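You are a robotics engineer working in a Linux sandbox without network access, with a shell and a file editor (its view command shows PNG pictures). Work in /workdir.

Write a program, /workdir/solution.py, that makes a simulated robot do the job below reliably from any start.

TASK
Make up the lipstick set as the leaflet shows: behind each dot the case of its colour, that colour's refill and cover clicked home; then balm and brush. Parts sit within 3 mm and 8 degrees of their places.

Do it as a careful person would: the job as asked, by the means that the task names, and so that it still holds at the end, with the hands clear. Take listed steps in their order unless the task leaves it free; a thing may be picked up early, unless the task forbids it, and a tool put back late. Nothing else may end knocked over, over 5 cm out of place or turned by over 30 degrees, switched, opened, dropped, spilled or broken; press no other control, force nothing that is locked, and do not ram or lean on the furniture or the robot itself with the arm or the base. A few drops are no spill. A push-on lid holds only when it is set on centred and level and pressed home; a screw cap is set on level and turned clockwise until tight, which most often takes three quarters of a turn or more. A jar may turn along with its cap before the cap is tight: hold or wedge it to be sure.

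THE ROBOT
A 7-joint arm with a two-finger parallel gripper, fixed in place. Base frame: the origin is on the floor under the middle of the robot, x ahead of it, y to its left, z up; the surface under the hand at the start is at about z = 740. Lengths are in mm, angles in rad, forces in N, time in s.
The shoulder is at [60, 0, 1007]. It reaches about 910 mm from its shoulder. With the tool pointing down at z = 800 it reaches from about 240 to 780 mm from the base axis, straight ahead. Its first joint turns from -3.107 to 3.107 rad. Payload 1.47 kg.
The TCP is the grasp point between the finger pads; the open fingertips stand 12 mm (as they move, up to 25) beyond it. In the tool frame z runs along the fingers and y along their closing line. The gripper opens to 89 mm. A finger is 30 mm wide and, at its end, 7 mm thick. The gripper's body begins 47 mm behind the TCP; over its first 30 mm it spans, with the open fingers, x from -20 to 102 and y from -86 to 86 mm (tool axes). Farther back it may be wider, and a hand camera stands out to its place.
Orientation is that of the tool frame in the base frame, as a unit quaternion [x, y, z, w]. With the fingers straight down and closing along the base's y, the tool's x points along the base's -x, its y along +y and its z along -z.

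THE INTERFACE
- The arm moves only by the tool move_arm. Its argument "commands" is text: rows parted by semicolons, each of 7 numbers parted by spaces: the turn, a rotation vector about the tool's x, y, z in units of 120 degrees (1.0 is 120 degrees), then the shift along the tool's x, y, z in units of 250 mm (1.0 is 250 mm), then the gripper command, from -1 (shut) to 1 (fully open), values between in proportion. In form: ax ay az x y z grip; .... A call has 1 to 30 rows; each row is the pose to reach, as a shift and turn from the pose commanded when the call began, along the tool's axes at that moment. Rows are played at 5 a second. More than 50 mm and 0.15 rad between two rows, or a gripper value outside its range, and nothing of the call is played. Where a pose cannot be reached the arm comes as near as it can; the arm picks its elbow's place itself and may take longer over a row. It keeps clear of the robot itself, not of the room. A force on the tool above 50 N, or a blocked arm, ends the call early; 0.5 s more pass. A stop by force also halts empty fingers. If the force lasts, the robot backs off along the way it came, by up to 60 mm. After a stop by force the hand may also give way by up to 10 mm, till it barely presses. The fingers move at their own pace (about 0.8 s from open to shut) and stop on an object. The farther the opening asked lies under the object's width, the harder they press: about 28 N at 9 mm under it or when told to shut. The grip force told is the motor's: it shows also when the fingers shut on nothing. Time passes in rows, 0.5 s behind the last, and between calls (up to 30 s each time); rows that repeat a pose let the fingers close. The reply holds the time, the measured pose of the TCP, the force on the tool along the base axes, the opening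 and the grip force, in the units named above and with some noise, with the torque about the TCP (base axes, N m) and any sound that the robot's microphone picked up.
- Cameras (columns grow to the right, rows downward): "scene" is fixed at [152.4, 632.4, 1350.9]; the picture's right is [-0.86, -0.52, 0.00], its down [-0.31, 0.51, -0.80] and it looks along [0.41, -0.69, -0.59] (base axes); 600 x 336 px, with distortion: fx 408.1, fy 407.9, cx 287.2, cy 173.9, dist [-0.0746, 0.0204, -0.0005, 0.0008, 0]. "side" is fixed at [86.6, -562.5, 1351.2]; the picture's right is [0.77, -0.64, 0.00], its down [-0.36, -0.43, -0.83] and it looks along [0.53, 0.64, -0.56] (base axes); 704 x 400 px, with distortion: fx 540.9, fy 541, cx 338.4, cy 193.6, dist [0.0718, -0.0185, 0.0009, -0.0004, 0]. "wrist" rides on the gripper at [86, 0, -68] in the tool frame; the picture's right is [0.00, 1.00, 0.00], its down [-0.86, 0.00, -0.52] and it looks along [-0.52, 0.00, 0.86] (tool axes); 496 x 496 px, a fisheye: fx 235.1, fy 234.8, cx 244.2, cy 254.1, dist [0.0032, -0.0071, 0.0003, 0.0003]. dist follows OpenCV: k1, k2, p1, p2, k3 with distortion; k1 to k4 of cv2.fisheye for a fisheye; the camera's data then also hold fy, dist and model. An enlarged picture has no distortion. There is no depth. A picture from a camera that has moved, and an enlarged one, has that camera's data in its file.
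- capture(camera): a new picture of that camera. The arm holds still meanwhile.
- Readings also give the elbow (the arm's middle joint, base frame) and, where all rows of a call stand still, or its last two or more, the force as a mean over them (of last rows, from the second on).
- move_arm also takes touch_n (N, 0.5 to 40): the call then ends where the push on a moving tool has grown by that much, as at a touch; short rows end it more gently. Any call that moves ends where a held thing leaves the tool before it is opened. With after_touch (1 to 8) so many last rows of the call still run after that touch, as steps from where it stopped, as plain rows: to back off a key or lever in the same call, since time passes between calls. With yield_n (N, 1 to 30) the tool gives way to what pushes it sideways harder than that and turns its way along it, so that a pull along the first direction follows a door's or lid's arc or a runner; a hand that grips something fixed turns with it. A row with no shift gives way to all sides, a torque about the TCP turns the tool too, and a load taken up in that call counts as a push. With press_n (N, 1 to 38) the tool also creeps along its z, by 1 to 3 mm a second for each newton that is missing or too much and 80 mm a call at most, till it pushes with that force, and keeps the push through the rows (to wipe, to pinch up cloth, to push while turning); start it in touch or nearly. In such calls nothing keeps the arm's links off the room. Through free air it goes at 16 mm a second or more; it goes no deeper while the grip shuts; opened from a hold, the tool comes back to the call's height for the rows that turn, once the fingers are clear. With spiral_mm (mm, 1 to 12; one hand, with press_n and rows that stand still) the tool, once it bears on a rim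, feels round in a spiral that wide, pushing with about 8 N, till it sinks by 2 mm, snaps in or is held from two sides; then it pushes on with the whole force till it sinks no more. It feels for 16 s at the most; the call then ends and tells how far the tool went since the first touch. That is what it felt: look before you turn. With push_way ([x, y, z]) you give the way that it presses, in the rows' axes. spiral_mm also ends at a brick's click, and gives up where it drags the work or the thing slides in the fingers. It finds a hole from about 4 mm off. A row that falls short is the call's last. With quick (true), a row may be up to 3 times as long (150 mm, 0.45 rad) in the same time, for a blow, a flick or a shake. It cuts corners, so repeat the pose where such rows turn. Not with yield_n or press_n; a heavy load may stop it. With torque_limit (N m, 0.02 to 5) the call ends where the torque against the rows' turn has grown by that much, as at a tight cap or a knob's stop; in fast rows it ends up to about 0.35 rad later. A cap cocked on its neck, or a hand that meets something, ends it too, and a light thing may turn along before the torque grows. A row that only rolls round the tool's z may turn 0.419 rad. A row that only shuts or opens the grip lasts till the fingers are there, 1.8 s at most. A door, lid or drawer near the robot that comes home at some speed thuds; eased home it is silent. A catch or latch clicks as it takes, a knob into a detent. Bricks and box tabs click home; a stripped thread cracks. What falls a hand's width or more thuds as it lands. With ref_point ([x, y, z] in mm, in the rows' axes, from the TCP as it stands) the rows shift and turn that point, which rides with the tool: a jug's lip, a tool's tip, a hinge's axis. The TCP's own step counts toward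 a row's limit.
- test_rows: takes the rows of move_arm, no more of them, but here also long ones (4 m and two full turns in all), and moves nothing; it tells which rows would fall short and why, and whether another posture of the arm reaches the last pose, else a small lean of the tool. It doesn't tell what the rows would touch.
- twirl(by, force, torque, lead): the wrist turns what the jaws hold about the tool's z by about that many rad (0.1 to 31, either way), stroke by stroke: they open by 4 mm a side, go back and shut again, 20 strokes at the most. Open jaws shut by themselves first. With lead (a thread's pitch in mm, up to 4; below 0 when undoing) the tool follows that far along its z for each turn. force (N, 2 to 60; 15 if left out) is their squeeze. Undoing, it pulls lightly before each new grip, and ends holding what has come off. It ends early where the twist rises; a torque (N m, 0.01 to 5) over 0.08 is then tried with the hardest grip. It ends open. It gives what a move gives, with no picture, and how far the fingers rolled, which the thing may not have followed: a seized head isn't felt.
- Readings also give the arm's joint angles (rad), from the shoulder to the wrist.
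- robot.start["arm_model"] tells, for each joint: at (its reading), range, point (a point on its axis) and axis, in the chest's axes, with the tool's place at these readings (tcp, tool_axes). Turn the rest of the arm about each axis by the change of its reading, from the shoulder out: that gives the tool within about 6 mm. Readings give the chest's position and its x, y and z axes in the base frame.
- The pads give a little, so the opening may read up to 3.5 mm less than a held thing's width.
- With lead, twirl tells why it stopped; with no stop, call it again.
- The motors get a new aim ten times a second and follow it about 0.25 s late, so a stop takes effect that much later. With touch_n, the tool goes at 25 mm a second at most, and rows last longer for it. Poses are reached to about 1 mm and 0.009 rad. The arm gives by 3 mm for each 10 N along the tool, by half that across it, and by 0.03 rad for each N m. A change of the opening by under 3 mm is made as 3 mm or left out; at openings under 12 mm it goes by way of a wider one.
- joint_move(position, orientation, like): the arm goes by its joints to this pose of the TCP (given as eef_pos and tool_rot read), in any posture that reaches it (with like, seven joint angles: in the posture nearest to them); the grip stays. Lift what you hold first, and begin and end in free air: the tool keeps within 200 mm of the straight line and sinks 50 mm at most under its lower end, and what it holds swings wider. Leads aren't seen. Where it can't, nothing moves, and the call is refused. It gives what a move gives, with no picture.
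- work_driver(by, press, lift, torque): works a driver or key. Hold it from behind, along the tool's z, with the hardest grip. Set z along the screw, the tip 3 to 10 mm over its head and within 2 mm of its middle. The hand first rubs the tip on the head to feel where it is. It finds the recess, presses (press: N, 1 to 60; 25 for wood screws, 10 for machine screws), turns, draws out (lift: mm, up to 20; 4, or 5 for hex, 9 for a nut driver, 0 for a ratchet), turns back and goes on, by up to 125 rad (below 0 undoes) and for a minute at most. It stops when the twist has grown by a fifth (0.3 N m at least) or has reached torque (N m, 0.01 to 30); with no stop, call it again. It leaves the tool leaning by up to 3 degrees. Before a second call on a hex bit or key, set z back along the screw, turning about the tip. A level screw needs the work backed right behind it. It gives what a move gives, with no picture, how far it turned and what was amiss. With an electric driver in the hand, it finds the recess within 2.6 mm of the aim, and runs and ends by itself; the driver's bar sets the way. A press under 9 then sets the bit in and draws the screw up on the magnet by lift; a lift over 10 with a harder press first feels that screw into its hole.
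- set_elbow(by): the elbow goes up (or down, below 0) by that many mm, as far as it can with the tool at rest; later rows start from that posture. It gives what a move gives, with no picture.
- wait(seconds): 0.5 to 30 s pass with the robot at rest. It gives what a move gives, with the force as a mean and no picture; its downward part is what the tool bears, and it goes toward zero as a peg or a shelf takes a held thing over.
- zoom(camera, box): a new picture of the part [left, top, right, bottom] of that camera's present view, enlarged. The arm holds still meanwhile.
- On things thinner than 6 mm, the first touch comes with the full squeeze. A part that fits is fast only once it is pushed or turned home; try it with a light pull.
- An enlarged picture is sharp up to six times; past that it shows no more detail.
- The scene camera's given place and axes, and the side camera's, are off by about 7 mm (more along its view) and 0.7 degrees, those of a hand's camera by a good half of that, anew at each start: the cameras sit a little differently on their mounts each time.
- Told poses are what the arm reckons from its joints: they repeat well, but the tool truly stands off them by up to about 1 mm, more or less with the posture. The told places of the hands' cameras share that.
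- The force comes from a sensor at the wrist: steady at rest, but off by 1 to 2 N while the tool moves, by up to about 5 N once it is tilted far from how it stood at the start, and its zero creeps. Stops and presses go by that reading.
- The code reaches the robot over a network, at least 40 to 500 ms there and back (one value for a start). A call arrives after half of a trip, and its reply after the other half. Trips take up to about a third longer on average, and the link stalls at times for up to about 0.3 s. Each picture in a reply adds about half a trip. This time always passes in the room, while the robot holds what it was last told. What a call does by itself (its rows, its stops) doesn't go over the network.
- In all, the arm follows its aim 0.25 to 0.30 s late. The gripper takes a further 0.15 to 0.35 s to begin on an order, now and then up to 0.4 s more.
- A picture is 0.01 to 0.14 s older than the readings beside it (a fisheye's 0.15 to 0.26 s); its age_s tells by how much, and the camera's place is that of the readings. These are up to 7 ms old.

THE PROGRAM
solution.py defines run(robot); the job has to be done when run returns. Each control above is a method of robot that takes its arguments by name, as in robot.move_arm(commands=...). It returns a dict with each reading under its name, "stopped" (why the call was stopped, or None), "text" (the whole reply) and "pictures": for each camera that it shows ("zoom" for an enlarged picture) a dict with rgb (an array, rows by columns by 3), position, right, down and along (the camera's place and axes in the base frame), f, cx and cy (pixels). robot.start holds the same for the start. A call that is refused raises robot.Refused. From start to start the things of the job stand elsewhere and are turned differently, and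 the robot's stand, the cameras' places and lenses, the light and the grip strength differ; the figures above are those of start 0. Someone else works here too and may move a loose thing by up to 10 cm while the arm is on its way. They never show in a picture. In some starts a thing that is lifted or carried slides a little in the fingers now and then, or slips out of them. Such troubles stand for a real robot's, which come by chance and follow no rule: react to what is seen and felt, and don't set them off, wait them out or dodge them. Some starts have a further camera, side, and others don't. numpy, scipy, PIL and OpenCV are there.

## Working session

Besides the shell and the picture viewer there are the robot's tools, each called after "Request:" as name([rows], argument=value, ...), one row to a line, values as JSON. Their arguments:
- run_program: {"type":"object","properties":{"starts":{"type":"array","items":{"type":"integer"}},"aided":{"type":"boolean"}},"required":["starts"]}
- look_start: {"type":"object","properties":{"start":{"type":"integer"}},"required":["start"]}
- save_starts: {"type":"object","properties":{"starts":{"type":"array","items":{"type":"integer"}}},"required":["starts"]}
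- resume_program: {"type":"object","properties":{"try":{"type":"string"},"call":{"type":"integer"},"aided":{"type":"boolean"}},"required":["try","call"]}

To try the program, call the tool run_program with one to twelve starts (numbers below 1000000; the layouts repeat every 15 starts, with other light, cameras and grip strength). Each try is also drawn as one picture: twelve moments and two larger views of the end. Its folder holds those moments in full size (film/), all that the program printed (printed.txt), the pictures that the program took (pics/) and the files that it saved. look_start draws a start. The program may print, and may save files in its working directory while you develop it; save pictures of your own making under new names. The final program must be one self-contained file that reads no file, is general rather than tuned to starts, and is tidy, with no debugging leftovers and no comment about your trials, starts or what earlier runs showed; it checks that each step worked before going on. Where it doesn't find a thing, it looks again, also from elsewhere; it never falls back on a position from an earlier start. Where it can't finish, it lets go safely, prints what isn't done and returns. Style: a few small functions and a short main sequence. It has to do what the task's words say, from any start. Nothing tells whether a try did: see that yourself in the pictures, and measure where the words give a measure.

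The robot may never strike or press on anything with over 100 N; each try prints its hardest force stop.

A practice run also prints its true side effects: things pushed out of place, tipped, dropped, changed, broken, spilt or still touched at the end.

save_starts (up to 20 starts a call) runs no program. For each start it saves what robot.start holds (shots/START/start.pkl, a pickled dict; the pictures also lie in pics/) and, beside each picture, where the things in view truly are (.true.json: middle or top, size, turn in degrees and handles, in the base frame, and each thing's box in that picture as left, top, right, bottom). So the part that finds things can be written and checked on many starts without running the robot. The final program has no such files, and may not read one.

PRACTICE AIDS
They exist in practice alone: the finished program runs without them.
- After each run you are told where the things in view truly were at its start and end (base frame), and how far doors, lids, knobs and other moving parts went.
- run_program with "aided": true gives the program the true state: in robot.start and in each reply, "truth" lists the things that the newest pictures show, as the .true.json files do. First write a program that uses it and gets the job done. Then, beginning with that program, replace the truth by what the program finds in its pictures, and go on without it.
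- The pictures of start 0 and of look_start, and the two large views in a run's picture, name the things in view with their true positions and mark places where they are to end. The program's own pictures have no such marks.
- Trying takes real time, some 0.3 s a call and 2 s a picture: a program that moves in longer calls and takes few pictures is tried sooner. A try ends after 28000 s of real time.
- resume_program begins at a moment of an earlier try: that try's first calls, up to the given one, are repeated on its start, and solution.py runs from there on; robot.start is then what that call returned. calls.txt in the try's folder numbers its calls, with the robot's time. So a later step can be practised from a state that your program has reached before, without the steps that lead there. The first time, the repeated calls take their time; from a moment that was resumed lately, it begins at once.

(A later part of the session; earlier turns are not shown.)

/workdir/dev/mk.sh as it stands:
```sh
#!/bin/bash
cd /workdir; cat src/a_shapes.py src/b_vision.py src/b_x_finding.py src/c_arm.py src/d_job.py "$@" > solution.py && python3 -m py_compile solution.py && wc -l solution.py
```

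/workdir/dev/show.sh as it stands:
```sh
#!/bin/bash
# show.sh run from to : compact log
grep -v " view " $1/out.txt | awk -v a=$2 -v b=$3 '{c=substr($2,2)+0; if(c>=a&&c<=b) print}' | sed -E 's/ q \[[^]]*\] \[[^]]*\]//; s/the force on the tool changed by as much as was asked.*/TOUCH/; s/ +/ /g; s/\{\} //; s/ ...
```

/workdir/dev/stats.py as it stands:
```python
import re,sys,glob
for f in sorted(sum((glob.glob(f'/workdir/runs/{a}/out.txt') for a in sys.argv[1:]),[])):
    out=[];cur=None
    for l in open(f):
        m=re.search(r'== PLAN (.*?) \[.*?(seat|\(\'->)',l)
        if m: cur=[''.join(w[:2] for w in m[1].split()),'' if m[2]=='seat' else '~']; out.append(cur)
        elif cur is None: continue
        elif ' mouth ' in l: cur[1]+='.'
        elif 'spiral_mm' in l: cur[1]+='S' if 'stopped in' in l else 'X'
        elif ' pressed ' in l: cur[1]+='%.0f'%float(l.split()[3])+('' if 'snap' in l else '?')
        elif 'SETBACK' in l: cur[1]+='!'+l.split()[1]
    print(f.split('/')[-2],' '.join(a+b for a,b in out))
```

View /workdir/runs/031_start122/film.png

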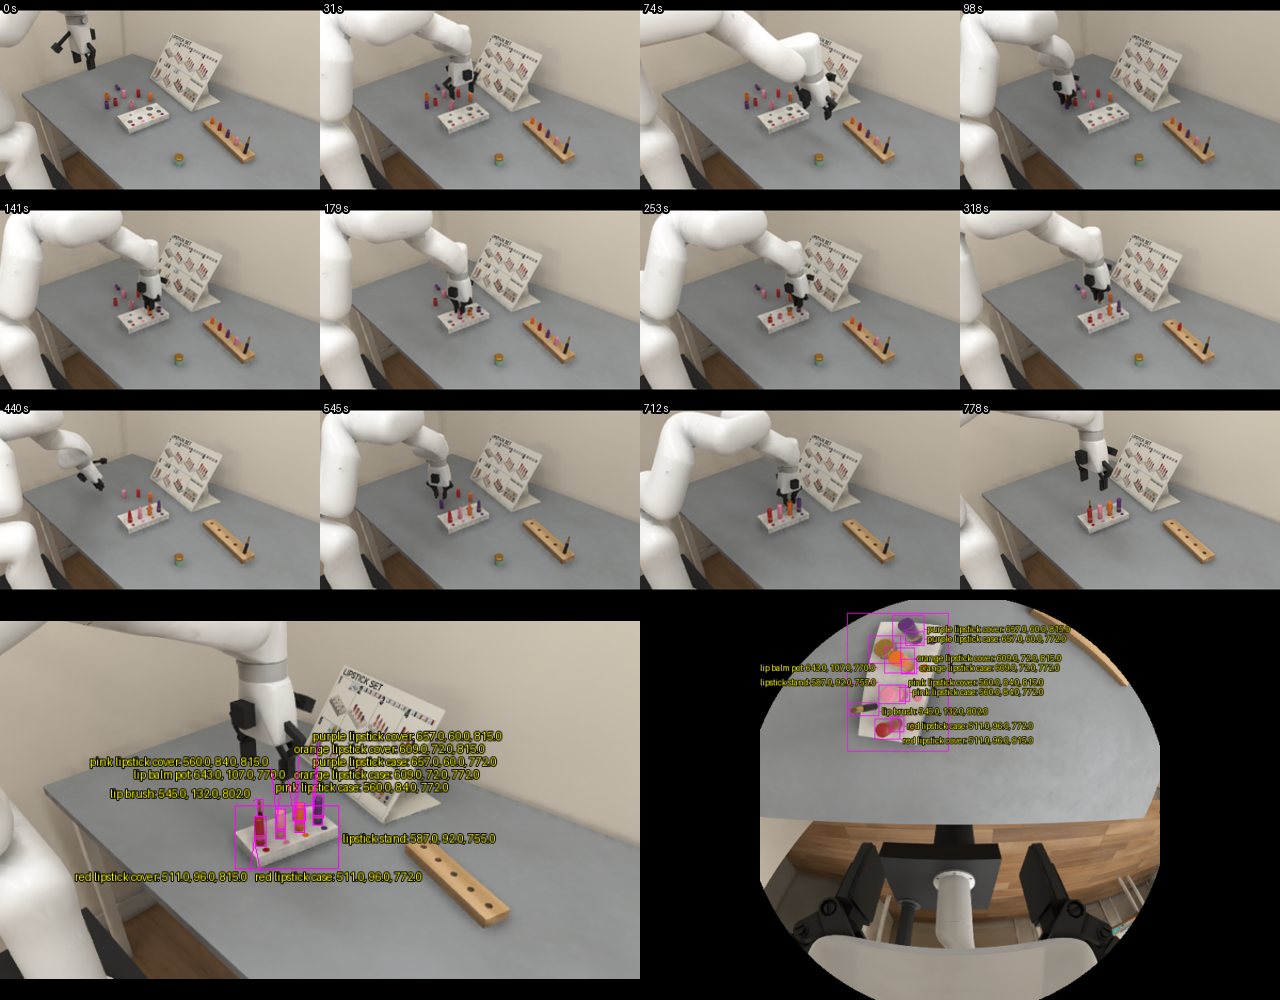

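```bash
cd /workdir; grep -E " mv |PLAN" runs/031_start118/out.txt | awk '{c=substr($2,2)+0; if(c>=270&&c<=372) print}' | sed -E "s/F \[[^]]*\] g [0-9.]* [0-9.]*//; s/ +/ /g; s/\{[^}]*\} //" | cut -c1-130 | awk 'NR%1==0' | head -90; grep -c joint_move runs/031_*/calls.txt
```

```text
 422.9 c270 mv 20 [536.2 394.8 840.1] [114.3 -40.4 -0.2] q [ 1.3 1. -0.7 1.1 -0.1 1.4 -1.2] [1.5 0.9] 
 424.1 c271 mv 3 [530. 397. 840.] [120.1 -44.8 0.1] q [ 1.4 1. -0.7 1.2 -0.1 1.3 -1.2] [1.5 0.9] 
 427.8 c274 mv 13 [529.9 397. 787.3] [120.1 -44.8 0.1] q [ 1.3 1.1 -0.7 1.2 -0.1 1.3 -1.1] [1.4 0.9] 
 430.0 c275 mv 10 [530.5 397.1 777.4] [120. -44.8 0.1] q [ 1.3 1.1 -0.7 1.2 -0.1 1.3 -1.1] [1.4 0.9] stopped in row 8: the force o
 431.0 c276 mv 2 [530.4 397.1 777.4] [120. -44.8 0.1] q [ 1.3 1.1 -0.7 1.2 -0.1 1.3 -1.1] [1.4 0.9] 
 432.8 c277 mv 3 [530.4 397.1 777.5] [120. -44.8 0.1] q [ 1.3 1.1 -0.7 1.2 -0.1 1.3 -1.1] [1.4 0.9] 
 434.0 c278 mv 3 [530. 397.1 831.2] [120.1 -44.8 0.1] q [ 1.3 1. -0.7 1.2 -0.2 1.3 -1.2] [1.5 0.9] 
 434.0 c278 == PLAN purple cover [540.67 380.04 762.51] [45. -0. 0.] -> seat cost 0.0
 437.9 c279 mv 15 [540.1 379.5 826. ] [45. -0.1 0.1] q [ 1.2 0.7 -0.7 1.6 0.5 1. -0.4] [0.9 0.1] 
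 439.4 c282 mv 2 [539.2 380.2 826.5] [45.1 0. 0.1] q [ 1.2 0.7 -0.7 1.6 0.5 1. -0.4] [0.9 0.1] 
 441.9 c283 mv 9 [538.9 380.2 788.6] [45.1 -0.1 0.1] q [ 1.2 0.8 -0.7 1.6 0.6 1. -0.4] [0.9 0.1] 
 443.3 c284 mv 4 [539.1 380.2 783. ] [45.1 -0.1 0.1] q [ 1.2 0.8 -0.6 1.6 0.6 1. -0.5] [0.8 0.1] 
 444.9 c285 mv 3 [539.1 380.2 783. ] [45.1 0. 0.1] q [ 1.2 0.8 -0.6 1.6 0.6 1. -0.5] [0.8 0.1] 
 446.2 c286 mv 3 [538.9 380.4 846.3] [45.1 0. 0.1] q [ 1.2 0.7 -0.7 1.5 0.5 1.1 -0.4] [1. 0.1] 
 449.7 c287 mv 14 [384.3 12.3 891.2] [ 0.2 -0.1 -0.2] q [ 1. -0.6 -0.9 2.6 -0.6 1. 0.5] [ 0.9 -0. ] 
 452.9 c290 mv 5 [384.5 12.2 880.3] [ 0.2 -0.1 -0.2] q [ 1. -0.6 -0.9 2.6 -0.6 1. 0.5] [ 0.8 -0. ] 
 456.2 c292 mv 7 [384.4 12.4 857.8] [ 0.2 -0.1 -0.2] q [ 1. -0.6 -1. 2.7 -0.6 0.9 0.5] [ 0.8 -0. ] 
 457.2 c293 mv 2 [384.6 12.4 857.9] [ 0.2 -0.1 -0.2] q [ 1. -0.6 -1. 2.7 -0.6 0.9 0.5] [ 0.8 -0. ] 
 458.2 c294 mv 2 [384.5 12.4 857.9] [ 0.2 -0.1 -0.2] q [ 1. -0.6 -1. 2.7 -0.6 0.9 0.5] [ 0.8 -0. ] 
 459.3 c295 mv 2 [384.9 10.9 858. ] [ 0.2 -0.1 -0.2] q [ 1. -0.6 -1. 2.7 -0.6 0.9 0.5] [ 0.8 -0. ] 
 460.6 c296 mv 15 [385.8 11.3 854.7] [ 0.2 -0.1 -0.2] q [ 1. -0.5 -1. 2.7 -0.6 0.9 0.5] [ 0.7 -0. ] stopped in row 4: the force on
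 461.6 c297 mv 2 [385.3 11.4 862.1] [ 0.3 -0.1 -0.2] q [ 1. -0.6 -1. 2.7 -0.6 0.9 0.5] [ 0.8 -0. ] 
 464.2 c299 mv 3 [384.2 11.8 857.5] [ 0.2 -0.1 -0.2] q [ 1. -0.6 -1. 2.7 -0.6 0.9 0.5] [ 0.8 -0. ] 
 465.2 c300 mv 2 [384.9 11.3 857.6] [ 0.2 -0.1 -0.2] q [ 1. -0.6 -1. 2.7 -0.6 0.9 0.5] [ 0.8 -0. ] 
 466.3 c301 mv 2 [385.5 12.3 857.8] [ 0.2 -0.1 -0.2] q [ 1. -0.5 -1. 2.7 -0.6 0.9 0.5] [ 0.8 -0. ] 
 467.3 c302 mv 2 [385.5 12.4 857.8] [ 0.2 -0.1 -0.2] q [ 1. -0.5 -1. 2.7 -0.6 0.9 0.5] [ 0.8 -0. ] 
 470.6 c303 mv 14 [385.2 12.1 836.2] [ 0.2 -0.1 -0.2] q [ 1. -0.5 -1.1 2.7 -0.6 0.8 0.5] [ 0.7 -0. ] stopped in row 13: the force 
 471.6 c304 mv 2 [385. 12. 836.1] [ 0.2 0.1 -0.1] q [ 1. -0.5 -1.1 2.7 -0.6 0.8 0.5] [ 0.7 -0. ] 
 472.6 c305 mv 2 [385.2 12.1 835.8] [ 0.2 0.2 -0.1] q [ 1. -0.5 -1.1 2.7 -0.6 0.8 0.5] [ 0.7 -0. ] 
 473.6 c306 mv 2 [384.7 12.5 834.8] [ 0.2 0.2 -0.1] q [ 1. -0.5 -1.1 2.7 -0.6 0.8 0.5] [ 0.7 -0. ] snap
 474.7 c307 mv 2 [384.4 12.4 835. ] [ 0.2 0.2 -0.1] q [ 1. -0.5 -1.1 2.7 -0.6 0.8 0.5] [ 0.7 -0. ] 
 476.3 c308 mv 3 [384.5 12.3 835. ] [ 0.2 0.2 -0.1] q [ 1. -0.5 -1.1 2.7 -0.6 0.8 0.5] [ 0.7 -0. ] 
 477.3 c309 mv 2 [384.3 12.1 878.7] [ 0.2 0.2 -0.1] q [ 1. -0.6 -0.9 2.7 -0.6 1. 0.5] [ 0.8 -0. ] 
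 477.3 c309 == PLAN orange cover [635.75 96.51 762.51] [15. -0. 0.] -> seat cost 0.0
 480.6 c310 mv 11 [636. 96.3 826. ] [14.9 -0.1 0.2] q [ 2.6 -0.8 -2.2 1.7 -0.7 1. 0.3] [0.9 0.1] 
 482.2 c313 mv 2 [636. 97.4 826.1] [14.9 -0.1 0.2] q [ 2.6 -0.8 -2.2 1.7 -0.7 1. 0.3] [0.9 0.1] 
 484.6 c314 mv 9 [636. 97.5 789.1] [14.9 0.2 -0.1] q [ 2.6 -0.8 -2.3 1.7 -0.7 1. 0.4] [0.8 0.1] 
 486.0 c315 mv 4 [636. 97.4 783.2] [15.1 0.2 -0.1] q [ 2.6 -0.8 -2.3 1.7 -0.7 1. 0.4] [0.8 0.1] 
 487.9 c316 mv 3 [635.9 97.3 783.1] [14.9 0.2 -0.1] q [ 2.6 -0.8 -2.3 1.7 -0.7 1. 0.4] [0.8 0.1] 
 489.2 c317 mv 3 [635.7 97.3 846.2] [15.1 0.3 -0.2] q [ 2.6 -0.7 -2.2 1.7 -0.6 1.1 0.3] [0.9 0.1] 
 490.6 c318 mv 4 [635.8 97. 970.5] [15.1 -0. 0. ] q [ 2.6 -0.6 -2.1 1.5 -0.5 1.3 0.2] [1.2 0.1] 
 493.6 c319 mv 10 [ 540.6 -0.4 1080.2] [-0.1 -0.1 0.1] q [ 2. -0. -2. 1.7 -0. 1.4 0. ] [1.4 0. ] 
 494.7 c320 mv 2 [ 540.8 -0.3 1080.2] [-0.1 -0.1 0.1] q [ 2. -0. -2. 1.7 -0. 1.4 0. ] [ 1.4 -0. ] 
 497.8 c321 mv 1 [540.1 0.5 999.4] [-0.1 0.1 -0.2] q [ 3. -0. -3. 1.9 -0. 1.2 0. ] [ 1.2 -0. ] 
 500.3 c322 mv 9 [433.8 4.8 898.5] [0.3 0. 0.3] q [ 2.4 0.3 -2.4 2.5 0.3 0.9 -0.2] [0.9 0. ] 
 503.8 c325 mv 6 [433.7 5.8 880.8] [0.3 0. 0.5] q [ 2.4 0.3 -2.4 2.5 0.2 0.8 -0.2] [0.8 0. ] 
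 504.8 c326 mv 2 [434.9 5.1 881. ] [0.3 0. 0.3] q [ 2.4 0.3 -2.4 2.5 0.2 0.8 -0.2] [0.8 0. ] 
 505.9 c327 mv 2 [434.9 5.1 881. ] [0.3 0. 0.3] q [ 2.4 0.3 -2.4 2.5 0.2 0.8 -0.2] [0.8 0. ] 
 506.9 c328 mv 2 [433.8 5.7 881. ] [0.3 0. 0.3] q [ 2.4 0.3 -2.4 2.5 0.2 0.8 -0.2] [ 0.8 -0. ] 
 509.1 c330 mv 7 [434.1 6. 857.4] [0.3 0. 0.3] q [ 2.4 0.2 -2.4 2.5 0.2 0.8 -0.1] [ 0.7 -0. ] 
 512.4 c331 mv 14 [434.3 5.6 836.7] [0.3 0. 0.3] q [ 2.4 0.1 -2.4 2.6 0.2 0.7 -0.1] [0.7 0. ] stopped in row 13: the force on the 
 513.4 c332 mv 2 [434.2 5.9 836.6] [0.3 0.1 0.3] q [ 2.4 0.1 -2.4 2.6 0.2 0.7 -0.1] [0.7 0. ] 
 514.5 c333 mv 2 [434.3 5.7 836.4] [0.3 0.3 0.5] q [ 2.4 0.1 -2.4 2.6 0.2 0.7 -0.1] [0.7 0. ] 
 515.5 c334 mv 2 [434.5 5.7 836.2] [0.3 0.5 0.2] q [ 2.4 0.1 -2.4 2.6 0.2 0.7 -0.1] [ 0.7 -0. ] 
 516.5 c335 mv 2 [433.8 5.3 835. ] [0.3 0.7 0.3] q [ 2.4 0.1 -2.4 2.6 0.2 0.7 -0.1] [0.6 0. ] snap
 517.5 c336 mv 2 [433.8 5.5 835.2] [0.3 0.6 0.5] q [ 2.4 0.1 -2.4 2.6 0.2 0.7 -0.1] [0.7 0. ] 
 519.1 c337 mv 3 [433.2 5.7 835. ] [0.3 0.6 0.5] q [ 2.4 0.1 -2.4 2.6 0.2 0.7 -0.1] [0.7 0. ] 
 520.2 c338 mv 2 [433.6 6.1 878.5] [0.3 0.6 0.3] q [ 2.4 0.3 -2.4 2.5 0.3 0.8 -0.2] [ 0.8 -0. ] 
 520.2 c338 == PLAN pink cover [493.48 292.55 762.51] [30. -0. 0.] -> seat cost 0.0
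 521.8 c339 mv 4 [433.9 5.2 969.8] [0.3 0.6 0.5] q [ 2.5 0.4 -2.5 2.4 0.3 1.1 -0.2] [1.1 0. ] 
 525.5 c340 mv 1 [ 459.6 0.1 1020.5] [-0.1 0.1 0. ] q [ 0. -0.3 -0. 2.2 -0. 1.2 0. ] [ 1.2 -0. ] 
 529.4 c341 mv 16 [492.4 292.7 826.3] [30. -0.2 0.1] q [ 0.3 0.4 0.3 2. -0.1 0.8 0.2] [ 0.8 -0.1] 
 531.0 c344 mv 2 [493.5 292.3 825.4] [30. -0.2 0.1] q [ 0.3 0.4 0.3 2. -0.1 0.8 0.2] [ 0.8 -0.1] 
 533.4 c345 mv 9 [492.6 292. 788.6] [30. -0.2 0.1] q [ 0.3 0.4 0.3 2. -0.2 0.7 0.2] [ 0.7 -0.1] 
 534.9 c346 mv 4 [493. 291.9 783.3] [30. -0.2 0.1] q [ 0.3 0.5 0.3 2. -0.2 0.7 0.2] [ 0.7 -0.1] 
 536.7 c347 mv 3 [492.9 291.9 783.3] [30. -0.2 0.1] q [ 0.3 0.5 0.3 2. -0.2 0.7 0.2] [ 0.7 -0.1] 
 538.0 c348 mv 3 [492.9 291.9 846.5] [30. -0.2 0.1] q [ 0.3 0.3 0.3 2. -0.1 0.8 0.2] [ 0.8 -0.1] 
 541.1 c349 mv 12 [483.5 -1.2 898. ] [ 0.2 -0.1 0.1] q [-0. -0.1 0. 2.3 0. 0.9 -0. ] [0.9 0. ] 
 544.7 c352 mv 6 [482.6 -0.5 879.7] [ 0.2 -0.2 0.1] q [-0. -0. 0. 2.3 0. 0.8 -0. ] [0.8 0. ] 
 548.4 c354 mv 7 [483.3 -0.9 857.5] [ 0.2 -0.1 0.1] q [-0. 0. 0. 2.4 0. 0.8 -0. ] [0.8 0. ] 
 551.6 c355 mv 14 [483.9 -0.8 836.6] [ 0.2 -0.2 0.1] q [-0. 0.1 0. 2.4 0. 0.7 -0. ] [0.7 0. ] stopped in row 13: the force on the 
 552.6 c356 mv 2 [483.4 -0.9 836.4] [0.3 0.1 0.1] q [-0. 0.1 0. 2.4 0. 0.7 -0. ] [0.7 0. ] 
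 553.7 c357 mv 2 [483.5 -0.8 836.2] [0.2 0.2 0.1] q [-0. 0.1 0. 2.4 0. 0.7 -0. ] [0.7 0. ] 
 554.7 c358 mv 2 [483.7 -0.8 836.1] [0.2 0.2 0.1] q [-0. 0.1 0. 2.4 0. 0.7 -0. ] [0.7 0. ] 
 555.7 c359 mv 2 [483.7 -0.5 835.8] [ 0.2 0.6 -0. ] q [-0. 0.1 0. 2.4 0. 0.7 -0. ] [0.7 0. ] 
 556.7 c360 mv 2 [483.6 -0.5 834. ] [0.2 0.7 0.1] q [-0. 0.1 0. 2.4 0. 0.7 -0. ] [0.7 0. ] snap
 557.8 c361 mv 2 [483.5 -0.5 834.3] [0.2 0.7 0.1] q [-0. 0.1 0. 2.4 0. 0.7 -0. ] [0.7 0. ] 
 559.4 c362 mv 3 [483.5 -0.5 834.3] [0.2 0.7 0.1] q [-0. 0.1 0. 2.4 0. 0.7 -0. ] [0.7 0. ] 
 560.4 c363 mv 2 [483.8 -0.6 878.6] [0.2 0.8 0.1] q [-0. -0. 0. 2.4 0. 0.8 -0. ] [0.8 0. ] 
 560.4 c363 == PLAN red cover [618.29 216.59 762.51] [15. -0. 0.] -> seat cost 0.0
 563.5 c364 mv 11 [617.7 217.1 826.2] [14.9 0. 0.1] q [ 0.2 0.6 0.2 1.7 -0.1 0.9 0.2] [ 0.9 -0.1] 
 565.0 c367 mv 2 [618.1 217.2 826.6] [14.9 0.1 0.1] q [ 0.2 0.6 0.2 1.7 -0.1 0.9 0.2] [ 0.9 -0.1] 
 567.5 c368 mv 9 [618.7 217.5 789.6] [14.9 0.1 -0. ] q [ 0.2 0.6 0.1 1.7 -0.1 0.8 0.2] [ 0.8 -0.1] 
 569.1 c369 mv 5 [618.6 217.7 782.9] [14.9 0. 0.1] q [ 0.2 0.7 0.1 1.7 -0.1 0.8 0.2] [ 0.8 -0.1] 
 571.1 c370 mv 3 [618.6 217.7 783. ] [14.9 0.1 0.1] q [ 0.2 0.7 0.1 1.7 -0.1 0.8 0.2] [ 0.8 -0.1] 
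 572.5 c371 mv 3 [617.5 217. 846.1] [14.9 0. 0.1] q [ 0.2 0.6 0.2 1.6 -0.1 1. 0.2] [ 1. -0.1] 
 575.4 c372 mv 11 [534.3 -6.8 898. ] [-0. 0. -0.1] q [-0. 0.1 0. 2.1 -0. 0.9 -0. ] [0.9 0. ] 
runs/031_start113/calls.txt:2
runs/031_start118/calls.txt:3
runs/031_start119/calls.txt:1
runs/031_start120/calls.txt:2
runs/031_start121/calls.txt:1
runs/031_start122/calls.txt:1
runs/031_start123/calls.txt:1
runs/031_start124/calls.txt:1
```

```bash
cd /workdir; cp -r src dev/src_v2; cat dev/par.py dev/drop.py; sed -i 's/SEED *= *[0-9]*/SEED = 77/' dev/par.py; dev/mk.sh dev/log.py dev/par.py dev/drop.py
```

```text
SEED, MOST, CHANCE, KINDS = 4, 6, .55, ("case", "refill", "cover", "balm", "brush")

# ======== development: let a carried part fall, to exercise the recovery ========
_D = {"n": 0, "rng": None, "keys": {}}
_travel = Scene.travel
def _dropping(sc, tool, opening=None):
    arm = sc.arm
    if _D["rng"] is None: _D["rng"] = np.random.default_rng(int(sc.lens["rgb"].astype(int).sum()) + SEED)
    rng = _D["rng"]
    if sc.held and _D["n"] < MOST and sc.held.kind in KINDS and not _D["keys"].get(sc.held.key) and under(tool[:3, 3], [sc.stand]) and rng.random() < CHANCE:
        _D["n"] += 1; _D["keys"][sc.held.key] = 1
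        poses = clear_route(arm.aim, tool, sc.standing(), 2 * sc.held.radius, sc.held)
        steps = in_steps(arm.aim, poses, 45.0)
        cut = max(0, len(steps) - int(rng.integers(2, 7)))
        if cut > 12: arm.go(*steps[:cut - 12]); steps = steps[cut - 12:]; cut = 12
        steps = steps + [steps[-1]] * 3
        rel = [inverse(arm.aim) @ T for T in steps]
        rows = [[*rotvec(T) / np.radians(120), *T[:3, 3] / 250, -1 if i < cut else 0] for i, T in enumerate(rel)]
        arm.note(arm.call("move_arm", commands=";".join(" ".join(f"{v:.5f}" for v in row) for row in rows))); arm.aim = arm.tool
        arm.set_opening(SHUT)
        raise Setback(f"TEST DROP {sc.held.name}")
    return _travel(sc, tool, opening)
Scene.travel = _dropping
1843 solution.py
```

Request:
run_program(starts=[125,126,127,129,130,131], aided=true)

```text
start 125: the program ran to its end; ended at 1095 s after 650 calls; force stops 0; side effects: none; picture: runs/032_start125/film.png
truly, at the start (base frame, mm): lipstick stand middle [522.0, -114.0, 755.0], turned -167.0 degrees; red lipstick case middle [448.0, 128.0, 760.0], turned -44.0 degrees; pink lipstick case middle [560.0, -7.0, 760.0], turned -98.0 degrees; orange lipstick case middle [536.0, 204.0, 760.0], turned -83.0 degrees; purple lipstick case middle [502.0, 129.0, 760.0], turned -79.0 degrees; lip brush middle [562.0, -469.0, 795.0], turned -102.0 degrees; lip balm pot middle [433.0, 51.0, 758.0], turned 50.0 degrees; red lipstick refill middle [593.0, -322.0, 775.0], turned -102.0 degrees; red lipstick cover middle [529.0, 45.0, 762.0], turned -107.0 degrees; pink lipstick refill middle [573.0, -420.0, 775.0], turned -102.0 degrees; pink lipstick cover middle [564.0, 118.0, 762.0], turned -71.0 degrees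; orange lipstick refill middle [603.0, -273.0, 775.0], turned -102.0 degrees; orange lipstick cover middle [644.0, 38.0, 750.0], turned -113.0 degrees; purple lipstick refill middle [583.0, -371.0, 775.0], turned -102.0 degrees; purple lipstick cover middle [572.0, 260.0, 762.0], turned -115.0 degrees; refill holder middle [583.0, -371.0, 752.0], turned -102.0 degrees
truly, at the end (base frame, mm): lipstick stand middle [522.0, -114.0, 755.0], turned -167.0 degrees; red lipstick case middle [591.0, -84.0, 772.0], turned 63.0 degrees; pink lipstick case middle [543.0, -95.0, 772.0], turned -69.0 degrees; orange lipstick case middle [495.0, -106.0, 772.0], turned -117.0 degrees; purple lipstick case middle [446.0, -118.0, 772.0], turned -59.0 degrees; lip brush middle [578.0, -133.0, 802.0], turned -131.0 degrees; lip balm pot middle [479.0, -153.0, 770.0], turned -41.0 degrees; red lipstick refill middle [591.0, -84.0, 803.0], turned -87.0 degrees; red lipstick cover middle [591.0, -84.0, 815.0], turned -121.0 degrees; pink lipstick refill middle [543.0, -95.0, 803.0], turned -26.0 degrees; pink lipstick cover middle [543.0, -95.0, 815.0], turned -100.0 degrees; orange lipstick refill middle [495.0, -106.0, 803.0], turned 130.0 degrees; orange lipstick cover middle [495.0, -106.0, 815.0], turned -90.0 degrees; purple lipstick refill middle [446.0, -118.0, 803.0], turned -64.0 degrees; purple lipstick cover middle [446.0, -118.0, 815.0], turned -159.0 degrees; leaflet middle [799.0, -177.0, 873.0], turned -94.0 degrees
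c51 TEST DROP purple case
c97 the arm was stopped on its way
c134 TEST DROP orange case
c169 TEST DROP pink case
c207 TEST DROP red case
c289 TEST DROP purple refill
c361 TEST DROP orange refill
c365 no grip reaches the orange refill
The set is made up.
clock 1095 cpu 121 views 181

start 126: the program ran to its end; ended at 1020 s after 579 calls; force stops 0; side effects: none; picture: runs/032_start126/film.png
truly, at the start (base frame, mm): lipstick stand middle [552.0, -47.0, 755.0], turned -57.0 degrees; red lipstick case middle [483.0, 129.0, 760.0], turned -99.0 degrees; pink lipstick case middle [537.0, 151.0, 760.0], turned -121.0 degrees; orange lipstick case middle [463.0, 282.0, 760.0], turned -71.0 degrees; purple lipstick case middle [625.0, 126.0, 760.0], turned -60.0 degrees; lip brush middle [688.0, -408.0, 795.0], turned -93.0 degrees; lip balm pot middle [692.0, -14.0, 758.0], turned 107.0 degrees; red lipstick refill middle [696.0, -258.0, 775.0], turned -93.0 degrees; red lipstick cover middle [718.0, 208.0, 762.0], turned -90.0 degrees; pink lipstick refill middle [721.0, -500.0, 748.0], turned 161.0 degrees; pink lipstick cover middle [562.0, 277.0, 762.0], turned -121.0 degrees; orange lipstick refill middle [699.0, -209.0, 775.0], turned -93.0 degrees; orange lipstick cover middle [735.0, 87.0, 762.0], turned -101.0 degrees; purple lipstick refill middle [694.0, -308.0, 775.0], turned -93.0 degrees; purple lipstick cover middle [644.0, 288.0, 762.0], turned -120.0 degrees; refill holder middle [694.0, -308.0, 752.0], turned -93.0 degrees
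truly, at the end (base frame, mm): lipstick stand middle [552.0, -47.0, 755.0], turned -57.0 degrees; red lipstick case middle [500.0, 8.0, 772.0], turned 65.0 degrees; pink lipstick case middle [527.0, -34.0, 772.0], turned -169.0 degrees; orange lipstick case middle [554.0, -76.0, 772.0], turned -145.0 degrees; purple lipstick case middle [581.0, -118.0, 772.0], turned -90.0 degrees; lip brush middle [549.0, 11.0, 802.0], turned 178.0 degrees; lip balm pot middle [603.0, -74.0, 770.0], turned 137.0 degrees; red lipstick refill middle [500.0, 8.0, 803.0], turned 142.0 degrees; red lipstick cover middle [500.0, 8.0, 815.0], turned -120.0 degrees; pink lipstick refill middle [527.0, -34.0, 803.0], turned -173.0 degrees; pink lipstick cover middle [527.0, -34.0, 815.0], turned 180.0 degrees; orange lipstick refill middle [554.0, -76.0, 803.0], turned -138.0 degrees; orange lipstick cover middle [554.0, -76.0, 815.0], turned -161.0 degrees; purple lipstick refill middle [581.0, -118.0, 803.0], turned -48.0 degrees; purple lipstick cover middle [581.0, -118.0, 815.0], turned -165.0 degrees
c93 TEST DROP orange case
c136 TEST DROP pink case
c168 TEST DROP red case
c234 TEST DROP orange refill
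c343 TEST DROP pink refill
c395 TEST DROP red refill
The set is made up.
clock 1020 cpu 118 views 166

start 127: the program ran to its end; ended at 2011 s after 1076 calls; force stops 0; side effects: ls refill pink is still touched; picture: runs/032_start127/film.png
truly, at the start (base frame, mm): lipstick stand middle [408.0, -135.0, 755.0], turned -89.0 degrees; red lipstick case middle [490.0, 386.0, 760.0], turned -77.0 degrees; pink lipstick case middle [466.0, 167.0, 760.0], turned -86.0 degrees; orange lipstick case middle [611.0, 417.0, 760.0], turned -98.0 degrees; purple lipstick case middle [687.0, 234.0, 760.0], turned -98.0 degrees; lip brush middle [617.0, -167.0, 795.0], turned -68.0 degrees; lip balm pot middle [514.0, -257.0, 758.0], turned 156.0 degrees; red lipstick refill middle [561.0, -28.0, 775.0], turned -68.0 degrees; red lipstick cover middle [637.0, 331.0, 762.0], turned -70.0 degrees; pink lipstick refill middle [599.0, -121.0, 775.0], turned -68.0 degrees; pink lipstick cover middle [697.0, 342.0, 762.0], turned -101.0 degrees; orange lipstick refill middle [543.0, 18.0, 775.0], turned -68.0 degrees; orange lipstick cover middle [525.0, 243.0, 750.0], turned -148.0 degrees; purple lipstick refill middle [580.0, -75.0, 775.0], turned -68.0 degrees; purple lipstick cover middle [561.0, 455.0, 762.0], turned -109.0 degrees
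truly, at the end (base frame, mm): lipstick stand middle [408.0, -135.0, 755.0], turned -89.0 degrees; red lipstick case middle [393.0, -61.0, 772.0], turned 95.0 degrees; pink lipstick case middle [394.0, -110.0, 772.0], turned 119.0 degrees; orange lipstick case middle [395.0, -161.0, 772.0], turned 171.0 degrees; purple lipstick case middle [396.0, -210.0, 772.0], turned -139.0 degrees; lip brush middle [437.0, -84.0, 802.0], turned 7.0 degrees; lip balm pot middle [438.0, -185.0, 770.0], turned 169.0 degrees; red lipstick refill middle [393.0, -61.0, 803.0], turned -83.0 degrees; red lipstick cover middle [393.0, -61.0, 815.0], turned 94.0 degrees; pink lipstick refill middle [151.0, 83.0, 66.0], turned 108.0 degrees; pink lipstick cover middle [697.0, 342.0, 762.0], turned -101.0 degrees; orange lipstick refill middle [395.0, -161.0, 803.0], turned -83.0 degrees; orange lipstick cover middle [395.0, -161.0, 815.0], turned -141.0 degrees; purple lipstick refill middle [396.0, -210.0, 803.0], turned -68.0 degrees; purple lipstick cover middle [396.0, -210.0, 815.0], turned 176.0 degrees; refill holder middle [579.0, -75.0, 752.0], turned -68.0 degrees
c99 TEST DROP pink case
c158 TEST DROP red case
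c281 TEST DROP pink refill
c314 it is not to be seen
c347 it is not to be seen
c379 it is not to be seen
Giving up for now: it is not to be seen
Giving up for now: it is not to be seen
c671 TEST DROP orange cover
c699 TEST DROP red cover
c754 TEST DROP balm
c766 the fingers met something
c775 the fingers met something
c784 the fingers met something
Giving up for now: the fingers met something
Giving up for now: the fingers met something
c1000 things have moved
Not done: pink refill, pink cover
clock 2011 cpu 185 views 355

start 129: the program ran to its end; ended at 1254 s after 667 calls; force stops 0; side effects: none; picture: runs/032_start129/film.png
truly, at the start (base frame, mm): lipstick stand middle [566.0, -97.0, 755.0], turned -152.0 degrees; red lipstick case middle [481.0, 152.0, 760.0], turned -111.0 degrees; pink lipstick case middle [510.0, 68.0, 760.0], turned -93.0 degrees; orange lipstick case middle [530.0, 129.0, 760.0], turned -93.0 degrees; purple lipstick case middle [558.0, 32.0, 760.0], turned 22.0 degrees; lip brush middle [570.0, -490.0, 795.0], turned -110.0 degrees; lip balm pot middle [428.0, -340.0, 758.0], turned 13.0 degrees; red lipstick refill middle [620.0, -349.0, 775.0], turned -110.0 degrees; red lipstick cover middle [617.0, 120.0, 762.0], turned -119.0 degrees; pink lipstick refill middle [586.0, -443.0, 775.0], turned -110.0 degrees; pink lipstick cover middle [752.0, 184.0, 762.0], turned -87.0 degrees; orange lipstick refill middle [568.0, -226.0, 748.0], turned 175.0 degrees; orange lipstick cover middle [666.0, 79.0, 762.0], turned -128.0 degrees; purple lipstick refill middle [603.0, -396.0, 775.0], turned -110.0 degrees; purple lipstick cover middle [599.0, 174.0, 750.0], turned -20.0 degrees; refill holder middle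 [603.0, -396.0, 752.0], turned -110.0 degrees
truly, at the end (base frame, mm): lipstick stand middle [566.0, -97.0, 755.0], turned -152.0 degrees; red lipstick case middle [626.0, -49.0, 772.0], turned -126.0 degrees; pink lipstick case middle [582.0, -73.0, 772.0], turned -108.0 degrees; orange lipstick case middle [538.0, -97.0, 772.0], turned -150.0 degrees; purple lipstick case middle [494.0, -120.0, 772.0], turned -44.0 degrees; lip brush middle [625.0, -100.0, 802.0], turned -125.0 degrees; lip balm pot middle [536.0, -146.0, 770.0], turned -2.0 degrees; red lipstick refill middle [626.0, -49.0, 803.0], turned -71.0 degrees; red lipstick cover middle [626.0, -49.0, 815.0], turned -134.0 degrees; pink lipstick refill middle [582.0, -73.0, 803.0], turned 4.0 degrees; pink lipstick cover middle [582.0, -73.0, 815.0], turned -102.0 degrees; orange lipstick refill middle [538.0, -97.0, 803.0], turned -106.0 degrees; orange lipstick cover middle [538.0, -97.0, 815.0], turned -130.0 degrees; purple lipstick refill middle [494.0, -120.0, 803.0], turned -66.0 degrees; purple lipstick cover middle [494.0, -120.0, 815.0], turned -162.0 degrees
c54 TEST DROP purple case
c109 TEST DROP orange case
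c214 TEST DROP purple refill
c333 TEST DROP pink refill
c409 TEST DROP red refill
c501 TEST DROP purple cover
c508 it is not where it was
c546 joint_move was refused: it found no way there; nothing moved
c546 joint_move was refused: it found no way there; nothing moved
c546 joint_move was refused: it found no way there; nothing moved
The set is made up.
clock 1254 cpu 140 views 187

start 130: the program ran to its end; ended at 1187 s after 672 calls; force stops 0; side effects: none; picture: runs/032_start130/film.png
truly, at the start (base frame, mm): lipstick stand middle [634.0, 73.0, 755.0], turned 130.0 degrees; red lipstick case middle [517.0, 284.0, 760.0], turned -99.0 degrees; pink lipstick case middle [491.0, 125.0, 760.0], turned -99.0 degrees; orange lipstick case middle [531.0, 327.0, 760.0], turned -93.0 degrees; purple lipstick case middle [591.0, 219.0, 760.0], turned 142.0 degrees; lip brush middle [648.0, -319.0, 795.0], turned -98.0 degrees; lip balm pot middle [452.0, 46.0, 758.0], turned -9.0 degrees; red lipstick refill middle [667.0, -170.0, 775.0], turned -98.0 degrees; red lipstick cover middle [642.0, 277.0, 750.0], turned -17.0 degrees; pink lipstick refill middle [654.0, -269.0, 775.0], turned -98.0 degrees; pink lipstick cover middle [578.0, 280.0, 762.0], turned -83.0 degrees; orange lipstick refill middle [674.0, -120.0, 775.0], turned -98.0 degrees; orange lipstick cover middle [719.0, 241.0, 762.0], turned -93.0 degrees; purple lipstick refill middle [661.0, -220.0, 775.0], turned -98.0 degrees; purple lipstick cover middle [650.0, 370.0, 750.0], turned 9.0 degrees
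truly, at the end (base frame, mm): lipstick stand middle [633.0, 73.0, 755.0], turned 130.0 degrees; red lipstick case middle [693.0, 25.0, 772.0], turned -145.0 degrees; pink lipstick case middle [660.0, 63.0, 772.0], turned -128.0 degrees; orange lipstick case middle [628.0, 101.0, 772.0], turned -16.0 degrees; purple lipstick case middle [595.0, 139.0, 772.0], turned -170.0 degrees; lip brush middle [642.0, 15.0, 802.0], turned -57.0 degrees; lip balm pot middle [580.0, 92.0, 770.0], turned 21.0 degrees; red lipstick refill middle [693.0, 25.0, 803.0], turned 70.0 degrees; red lipstick cover middle [693.0, 25.0, 815.0], turned -48.0 degrees; pink lipstick refill middle [660.0, 63.0, 803.0], turned -172.0 degrees; pink lipstick cover middle [660.0, 63.0, 815.0], turned 135.0 degrees; orange lipstick refill middle [628.0, 101.0, 803.0], turned -22.0 degrees; orange lipstick cover middle [628.0, 101.0, 815.0], turned -108.0 degrees; purple lipstick refill middle [613.0, 90.0, 778.0], turned 25.0 degrees; purple lipstick cover middle [650.0, 370.0, 750.0], turned 9.0 degrees; refill holder middle [660.0, -219.0, 752.0], turned -98.0 degrees
c49 TEST DROP purple case
c89 TEST DROP orange case
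c207 TEST DROP purple refill
c211 no grip reaches the purple refill
c214 the purple refill is wedged in
c216 no grip reaches the purple refill
c216 the purple refill is wedged in
c218 no grip reaches the purple refill
c218 the purple refill is wedged in
Giving up for now: the purple refill is wedged in
c285 TEST DROP red refill
Giving up for now: the purple refill is wedged in
c393 TEST DROP pink cover
c487 TEST DROP red cover
c491 no grip reaches the red cover
c503 no grip reaches the red cover
c522 the fingers met something
c531 the fingers met something
c540 the fingers met something
Giving up for now: the purple refill is wedged in
Giving up for now: the purple refill is wedged in
Not done: purple refill, purple cover
clock 1187 cpu 275 views 193

start 131: the program ran to its end; ended at 1231 s after 593 calls; force stops 0; side effects: none; picture: runs/032_start131/film.png
truly, at the start (base frame, mm): lipstick stand middle [434.0, 33.0, 755.0], turned 12.0 degrees; red lipstick case middle [534.0, 335.0, 760.0], turned -53.0 degrees; pink lipstick case middle [520.0, 205.0, 760.0], turned -91.0 degrees; orange lipstick case middle [421.0, 309.0, 760.0], turned -126.0 degrees; purple lipstick case middle [460.0, 153.0, 760.0], turned -76.0 degrees; lip brush middle [576.0, -326.0, 795.0], turned -82.0 degrees; lip balm pot middle [709.0, -376.0, 758.0], turned -176.0 degrees; red lipstick refill middle [555.0, -177.0, 775.0], turned -82.0 degrees; red lipstick cover middle [615.0, 277.0, 762.0], turned -106.0 degrees; pink lipstick refill middle [569.0, -276.0, 775.0], turned -82.0 degrees; pink lipstick cover middle [600.0, 322.0, 762.0], turned -86.0 degrees; orange lipstick refill middle [548.0, -128.0, 775.0], turned -82.0 degrees; orange lipstick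 cover middle [580.0, 135.0, 750.0], turned 110.0 degrees; purple lipstick refill middle [562.0, -227.0, 775.0], turned -82.0 degrees; purple lipstick cover middle [634.0, 381.0, 762.0], turned -103.0 degrees; refill holder middle [562.0, -227.0, 752.0], turned -82.0 degrees
truly, at the end (base frame, mm): lipstick stand middle [434.0, 33.0, 755.0], turned 12.0 degrees; red lipstick case middle [363.0, 4.0, 772.0], turned -83.0 degrees; pink lipstick case middle [412.0, 14.0, 772.0], turned -69.0 degrees; orange lipstick case middle [461.0, 24.0, 772.0], turned -161.0 degrees; purple lipstick case middle [510.0, 34.0, 772.0], turned 48.0 degrees; lip brush middle [378.0, 52.0, 802.0], turned -127.0 degrees; lip balm pot middle [477.0, 71.0, 770.0], turned 139.0 degrees; red lipstick refill middle [363.0, 4.0, 803.0], turned -67.0 degrees; red lipstick cover middle [363.0, 4.0, 815.0], turned -136.0 degrees; pink lipstick refill middle [412.0, 14.0, 803.0], turned 12.0 degrees; pink lipstick cover middle [412.0, 14.0, 815.0], turned -161.0 degrees; orange lipstick refill middle [461.0, 24.0, 803.0], turned 119.0 degrees; orange lipstick cover middle [461.0, 24.0, 815.0], turned 166.0 degrees; purple lipstick refill middle [510.0, 34.0, 803.0], turned -36.0 degrees; purple lipstick cover middle [510.0, 34.0, 815.0], turned -133.0 degrees; refill holder middle [561.0, -226.0, 752.0], turned -82.0 degrees
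c53 TEST DROP purple case
c121 TEST DROP orange case
c160 TEST DROP pink case
c242 TEST DROP orange refill
c299 TEST DROP pink refill
c442 TEST DROP orange cover
The set is made up.
clock 1231 cpu 120 views 164
```

```bash
cd /workdir; python3 dev/stats.py '032_*' | cut -c1-700; echo; dev/show.sh runs/032_start127 754 776 170; echo; dev/show.sh runs/032_start130 207 218 170; cat dev/pv.py
```

```text
032_start125 puca!c51 puca~ puca~ puca!c97 puca..S orca!c134 orca. pica!c169 pica..S reca!c207 reca~ reca.. pure!c289 pure~ pure~ pure.17 orre!c361!c365 orre~ orre~ orre.16 pire.16 rere.14 puco.14 orco~ orco.17 pico.15 reco.14 ba. br.
032_start126 puca.. orca!c93 orca..S pica!c136 pica. reca!c168 reca. pure.15 orre!c234 orre~ orre~ orre.12 pire~ pire~ pire!c343 pire~ pire.15 rere!c395 rere.15 puco.16 orco.14 pico.14 reco.16 ba. br..
032_start127 puca..S orca. pica!c99 pica~ pica..S reca!c158 reca~ reca~ reca. pure.14 orre.14 pire!c281!c314!c347!c379!c411 rere.12!c470!c502!c534!c568!c600 puco.17 orco~ orco~ orco!c671 orco14 reco!c699 reco~ reco.14 ba!c754 ba~!c766 ba~!c775 ba~!c784 ba~!c793 ba~!c800 ba~!c809 ba~!c818 ba~!c827 ba~!c836 br.!c895!c927!c959!c993 ba~!c1000 ba~ ba~ ba~ ba.
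032_start129 puca!c54 puca~ puca.. orca!c109 orca~ orca. pica. reca..S pure!c214 pure~ pure.14 orre~ orre.13 pire!c333 pire~ pire~ pire.14 rere!c409 rere~ rere~ rere.13 puco~ puco!c501 puco~!c508 puco.16 orco!c546!c546!c546!c546.14 pico.16 reco.14 ba. br.
032_start130 puca!c49 puca..S orca!c89 orca~ orca~ orca. pica..S reca. pure!c207!c211!c214!c216!c216!c218!c218!c220!c220 orre.14 pire.14 rere!c285 rere~ rere~ rere.13!c352!c352!c354!c354!c356!c356!c358!c358!c360!c360 orco.13 pico!c393 pico~ pico~ pico.14 reco~ reco!c487!c491!c503 reco~!c522 reco~!c531 reco~!c540 reco~ reco~ reco.12 ba. br.!c651!c651!c653!c653!c655!c655!c657!c657!c659!c659!c659!c659!c661!c661!c663!c663!c665!c665!c667!c667
032_start131 puca!c53 puca~ puca~ puca. orca!c121 orca..S pica!c160 pica..S reca. pure.14 orre!c242 orre~ orre.14 pire!c299 pire~ pire~ pire.16 rere.15 puco.14 orco~ orco!c442 orco~ orco.16 pico.15 reco.15 ba. br..

1396.8 c754 mv 3 [ 436.8 -184.7 902.5] [-0.2 0.1 -0.2] F [ 0.1 -0.4 0.2] g 0.0 16.9 
1396.8 c754 SETBACK TEST DROP balm
1402.6 c756 mv 2 [ 436.8 -184.7 902.5] [-0.2 0.1 -0.2] F [ 0.1 -0.4 0.2] g 42.4 0.1 
1402.6 c757 forget (case, pink)
1402.6 c758 seen pink refill [ 390.37 -115.47 792.59] [ 0.29 -0.65 0.7 ] False [-179.86 0.45 0.23] err [ 239.37 -197.47 725.59] tilt 52
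1402.6 c759 seen balm [ 415.38 -124.38 788.01] [ 0. 0. -1.] True [1451.62 0.93 0.86] err [-0.62 -0.38 0.01] tilt 180
1402.6 c759 == PLAN balm [ 415.38 -124.38 788.01] [ 30. -45. 0.] (->, array([400., 60., 756.]), array([ 0.64, -0.77, 0. ])) cost 3.0
1416.5 c760 mv 11 [ 427.1 -117.5 882.7] [ 30.2 -45.2 0.5] F [-0.1 -0.8 -0.1] g 42.4 0.1 
1416.5 c762 seen balm [ 415.97 -124.3 788.01] [ 0. 0. -1.] True [1590.61 0.94 0.86] err [-0.03 -0.3 0.01] tilt 180
1418.2 c763 mv 2 [ 427. -117.6 882.8] [ 30.2 -45.1 0.5] F [-0.2 -0.8 -0.1] g 42.4 0.0 
1422.1 c764 mv 16 {touch_n: 4.0} [ 427.4 -116.6 810.5] [ 30.1 -45. -0.1] F [-0.1 -0.7 0. ] g 42.4 0.2 
1423.6 c765 mv 5 {touch_n: 3.5} [ 428.5 -116.8 808.6] [ 30. -45. -0.1] F [-0.3 -0.7 0. ] g 42.4 0.1 stopped in row 4: TOUCH
1424.6 c766 mv 2 [ 427.2 -117.1 809.5] [ 30. -45. -0.1] F [-0.1 -0.6 0.1] g 42.4 0.1 
1424.6 c766 SETBACK the fingers met something
1425.9 c767 mv 3 [ 427.4 -117.2 883.3] [ 30.1 -44.8 -0.1] F [-0.1 -0.6 -0.1] g 42.4 0.0 
1425.9 c768 == PLAN balm [ 415.97 -124.3 788.01] [ 30. -45. 0.] (->, array([400., 60., 756.]), array([ 0.64, -0.77, 0. ])) cost 2.5
1429.0 c769 mv 4 [ 427.4 -117.2 883. ] [ 30. -45. -0.1] F [ 0. -0.7 0. ] g 42.4 0.2 
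1429.0 c771 seen balm [ 416.02 -124.54 788.01] [ 0. 0. -1.] True [1583.73 0.94 0.86] err [ 0.02 -0.54 0.01] tilt 180
1430.7 c772 mv 2 [ 428.5 -117.9 883.3] [ 30. -45. -0.1] F [-0.2 -0.6 0. ] g 42.4 0.0 
1434.5 c773 mv 16 {touch_n: 4.0} [ 427.5 -117.9 810.4] [ 30. -45. -0.1] F [-0.2 -0.7 0.1] g 42.4 0.0 
1435.7 c774 mv 4 {touch_n: 3.5} [ 428.2 -118.1 809.7] [ 30. -45. -0.1] F [-0.1 -0.6 0.3] g 42.4 0.0 stopped in row 2: TOUCH
1436.7 c775 mv 2 [ 428.1 -117.9 810.8] [ 30. -45. -0.1] F [-0.2 -0.6 0.1] g 42.4 0.1 
1436.7 c775 SETBACK the fingers met something
1438.0 c776 mv 3 [ 428. -117.4 883.5] [ 30.1 -44.8 -0.1] F [-0.2 -0.9 -0.3] g 42.4 0.0 

 339.4 c207 mv 3 [593.9 139.2 856.8] [14.9 0.2 0.1] F [ 0.3 -0.3 -0.5] g 0.0 16.8 
 339.4 c207 SETBACK TEST DROP purple refill
 344.6 c209 mv 2 [593.9 139.2 856.8] [14.9 0.2 0.1] F [ 0.2 -0.2 -0.4] g 26.7 0.0 
 344.6 c211 seen purple refill [612.42 90.02 778. ] [ 0.43 -0.9 0. ] True [541.52 0.77 0.89] err [-0.58 0.02 0. ] tilt 90
 344.6 c211 SETBACK no grip reaches the purple refill
 362.2 c212 mv 17 [627.8 46.3 833. ] [-81.8 -0.2 -0.2] F [ 0.2 0.1 -0.2] g 26.7 0.1 
 362.2 c214 seen purple refill [612.58 92.29 778. ] [ 0.43 -0.9 0. ] True [580.9 0.89 0.93] err [-0.42 2.29 0. ] tilt 90
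 362.2 c214 SETBACK the purple refill is wedged in
 366.9 c215 mv 2 [627.8 46.2 833.1] [-81.8 -0.2 -0.2] F [0.2 0.2 0. ] g 26.7 0.1 
 366.9 c216 SETBACK no grip reaches the purple refill
 366.9 c216 SETBACK the purple refill is wedged in
 376.4 c217 mv 2 [627.8 46.3 833.1] [-81.8 -0.2 -0.2] F [ 0. 0.1 -0.2] g 26.7 0.1 
 376.4 c218 SETBACK no grip reaches the purple refill
 376.4 c218 SETBACK the purple refill is wedged in
exec(open('/workdir/dev/t.py').read())
# pv.py run:call ...  draws the views taken at these calls
ims=[]
for a in sys.argv[1:]:
    run,c=a.split(':')
    for d in load(run):
        if d['calls']==int(c):
            v,things,held=logged(d); ims.append(draw(v,[t for t in things if t.turned]+[held],1.0,others=things))
tile(ims,min(3,len(ims)),'/workdir/v/a.png')
```

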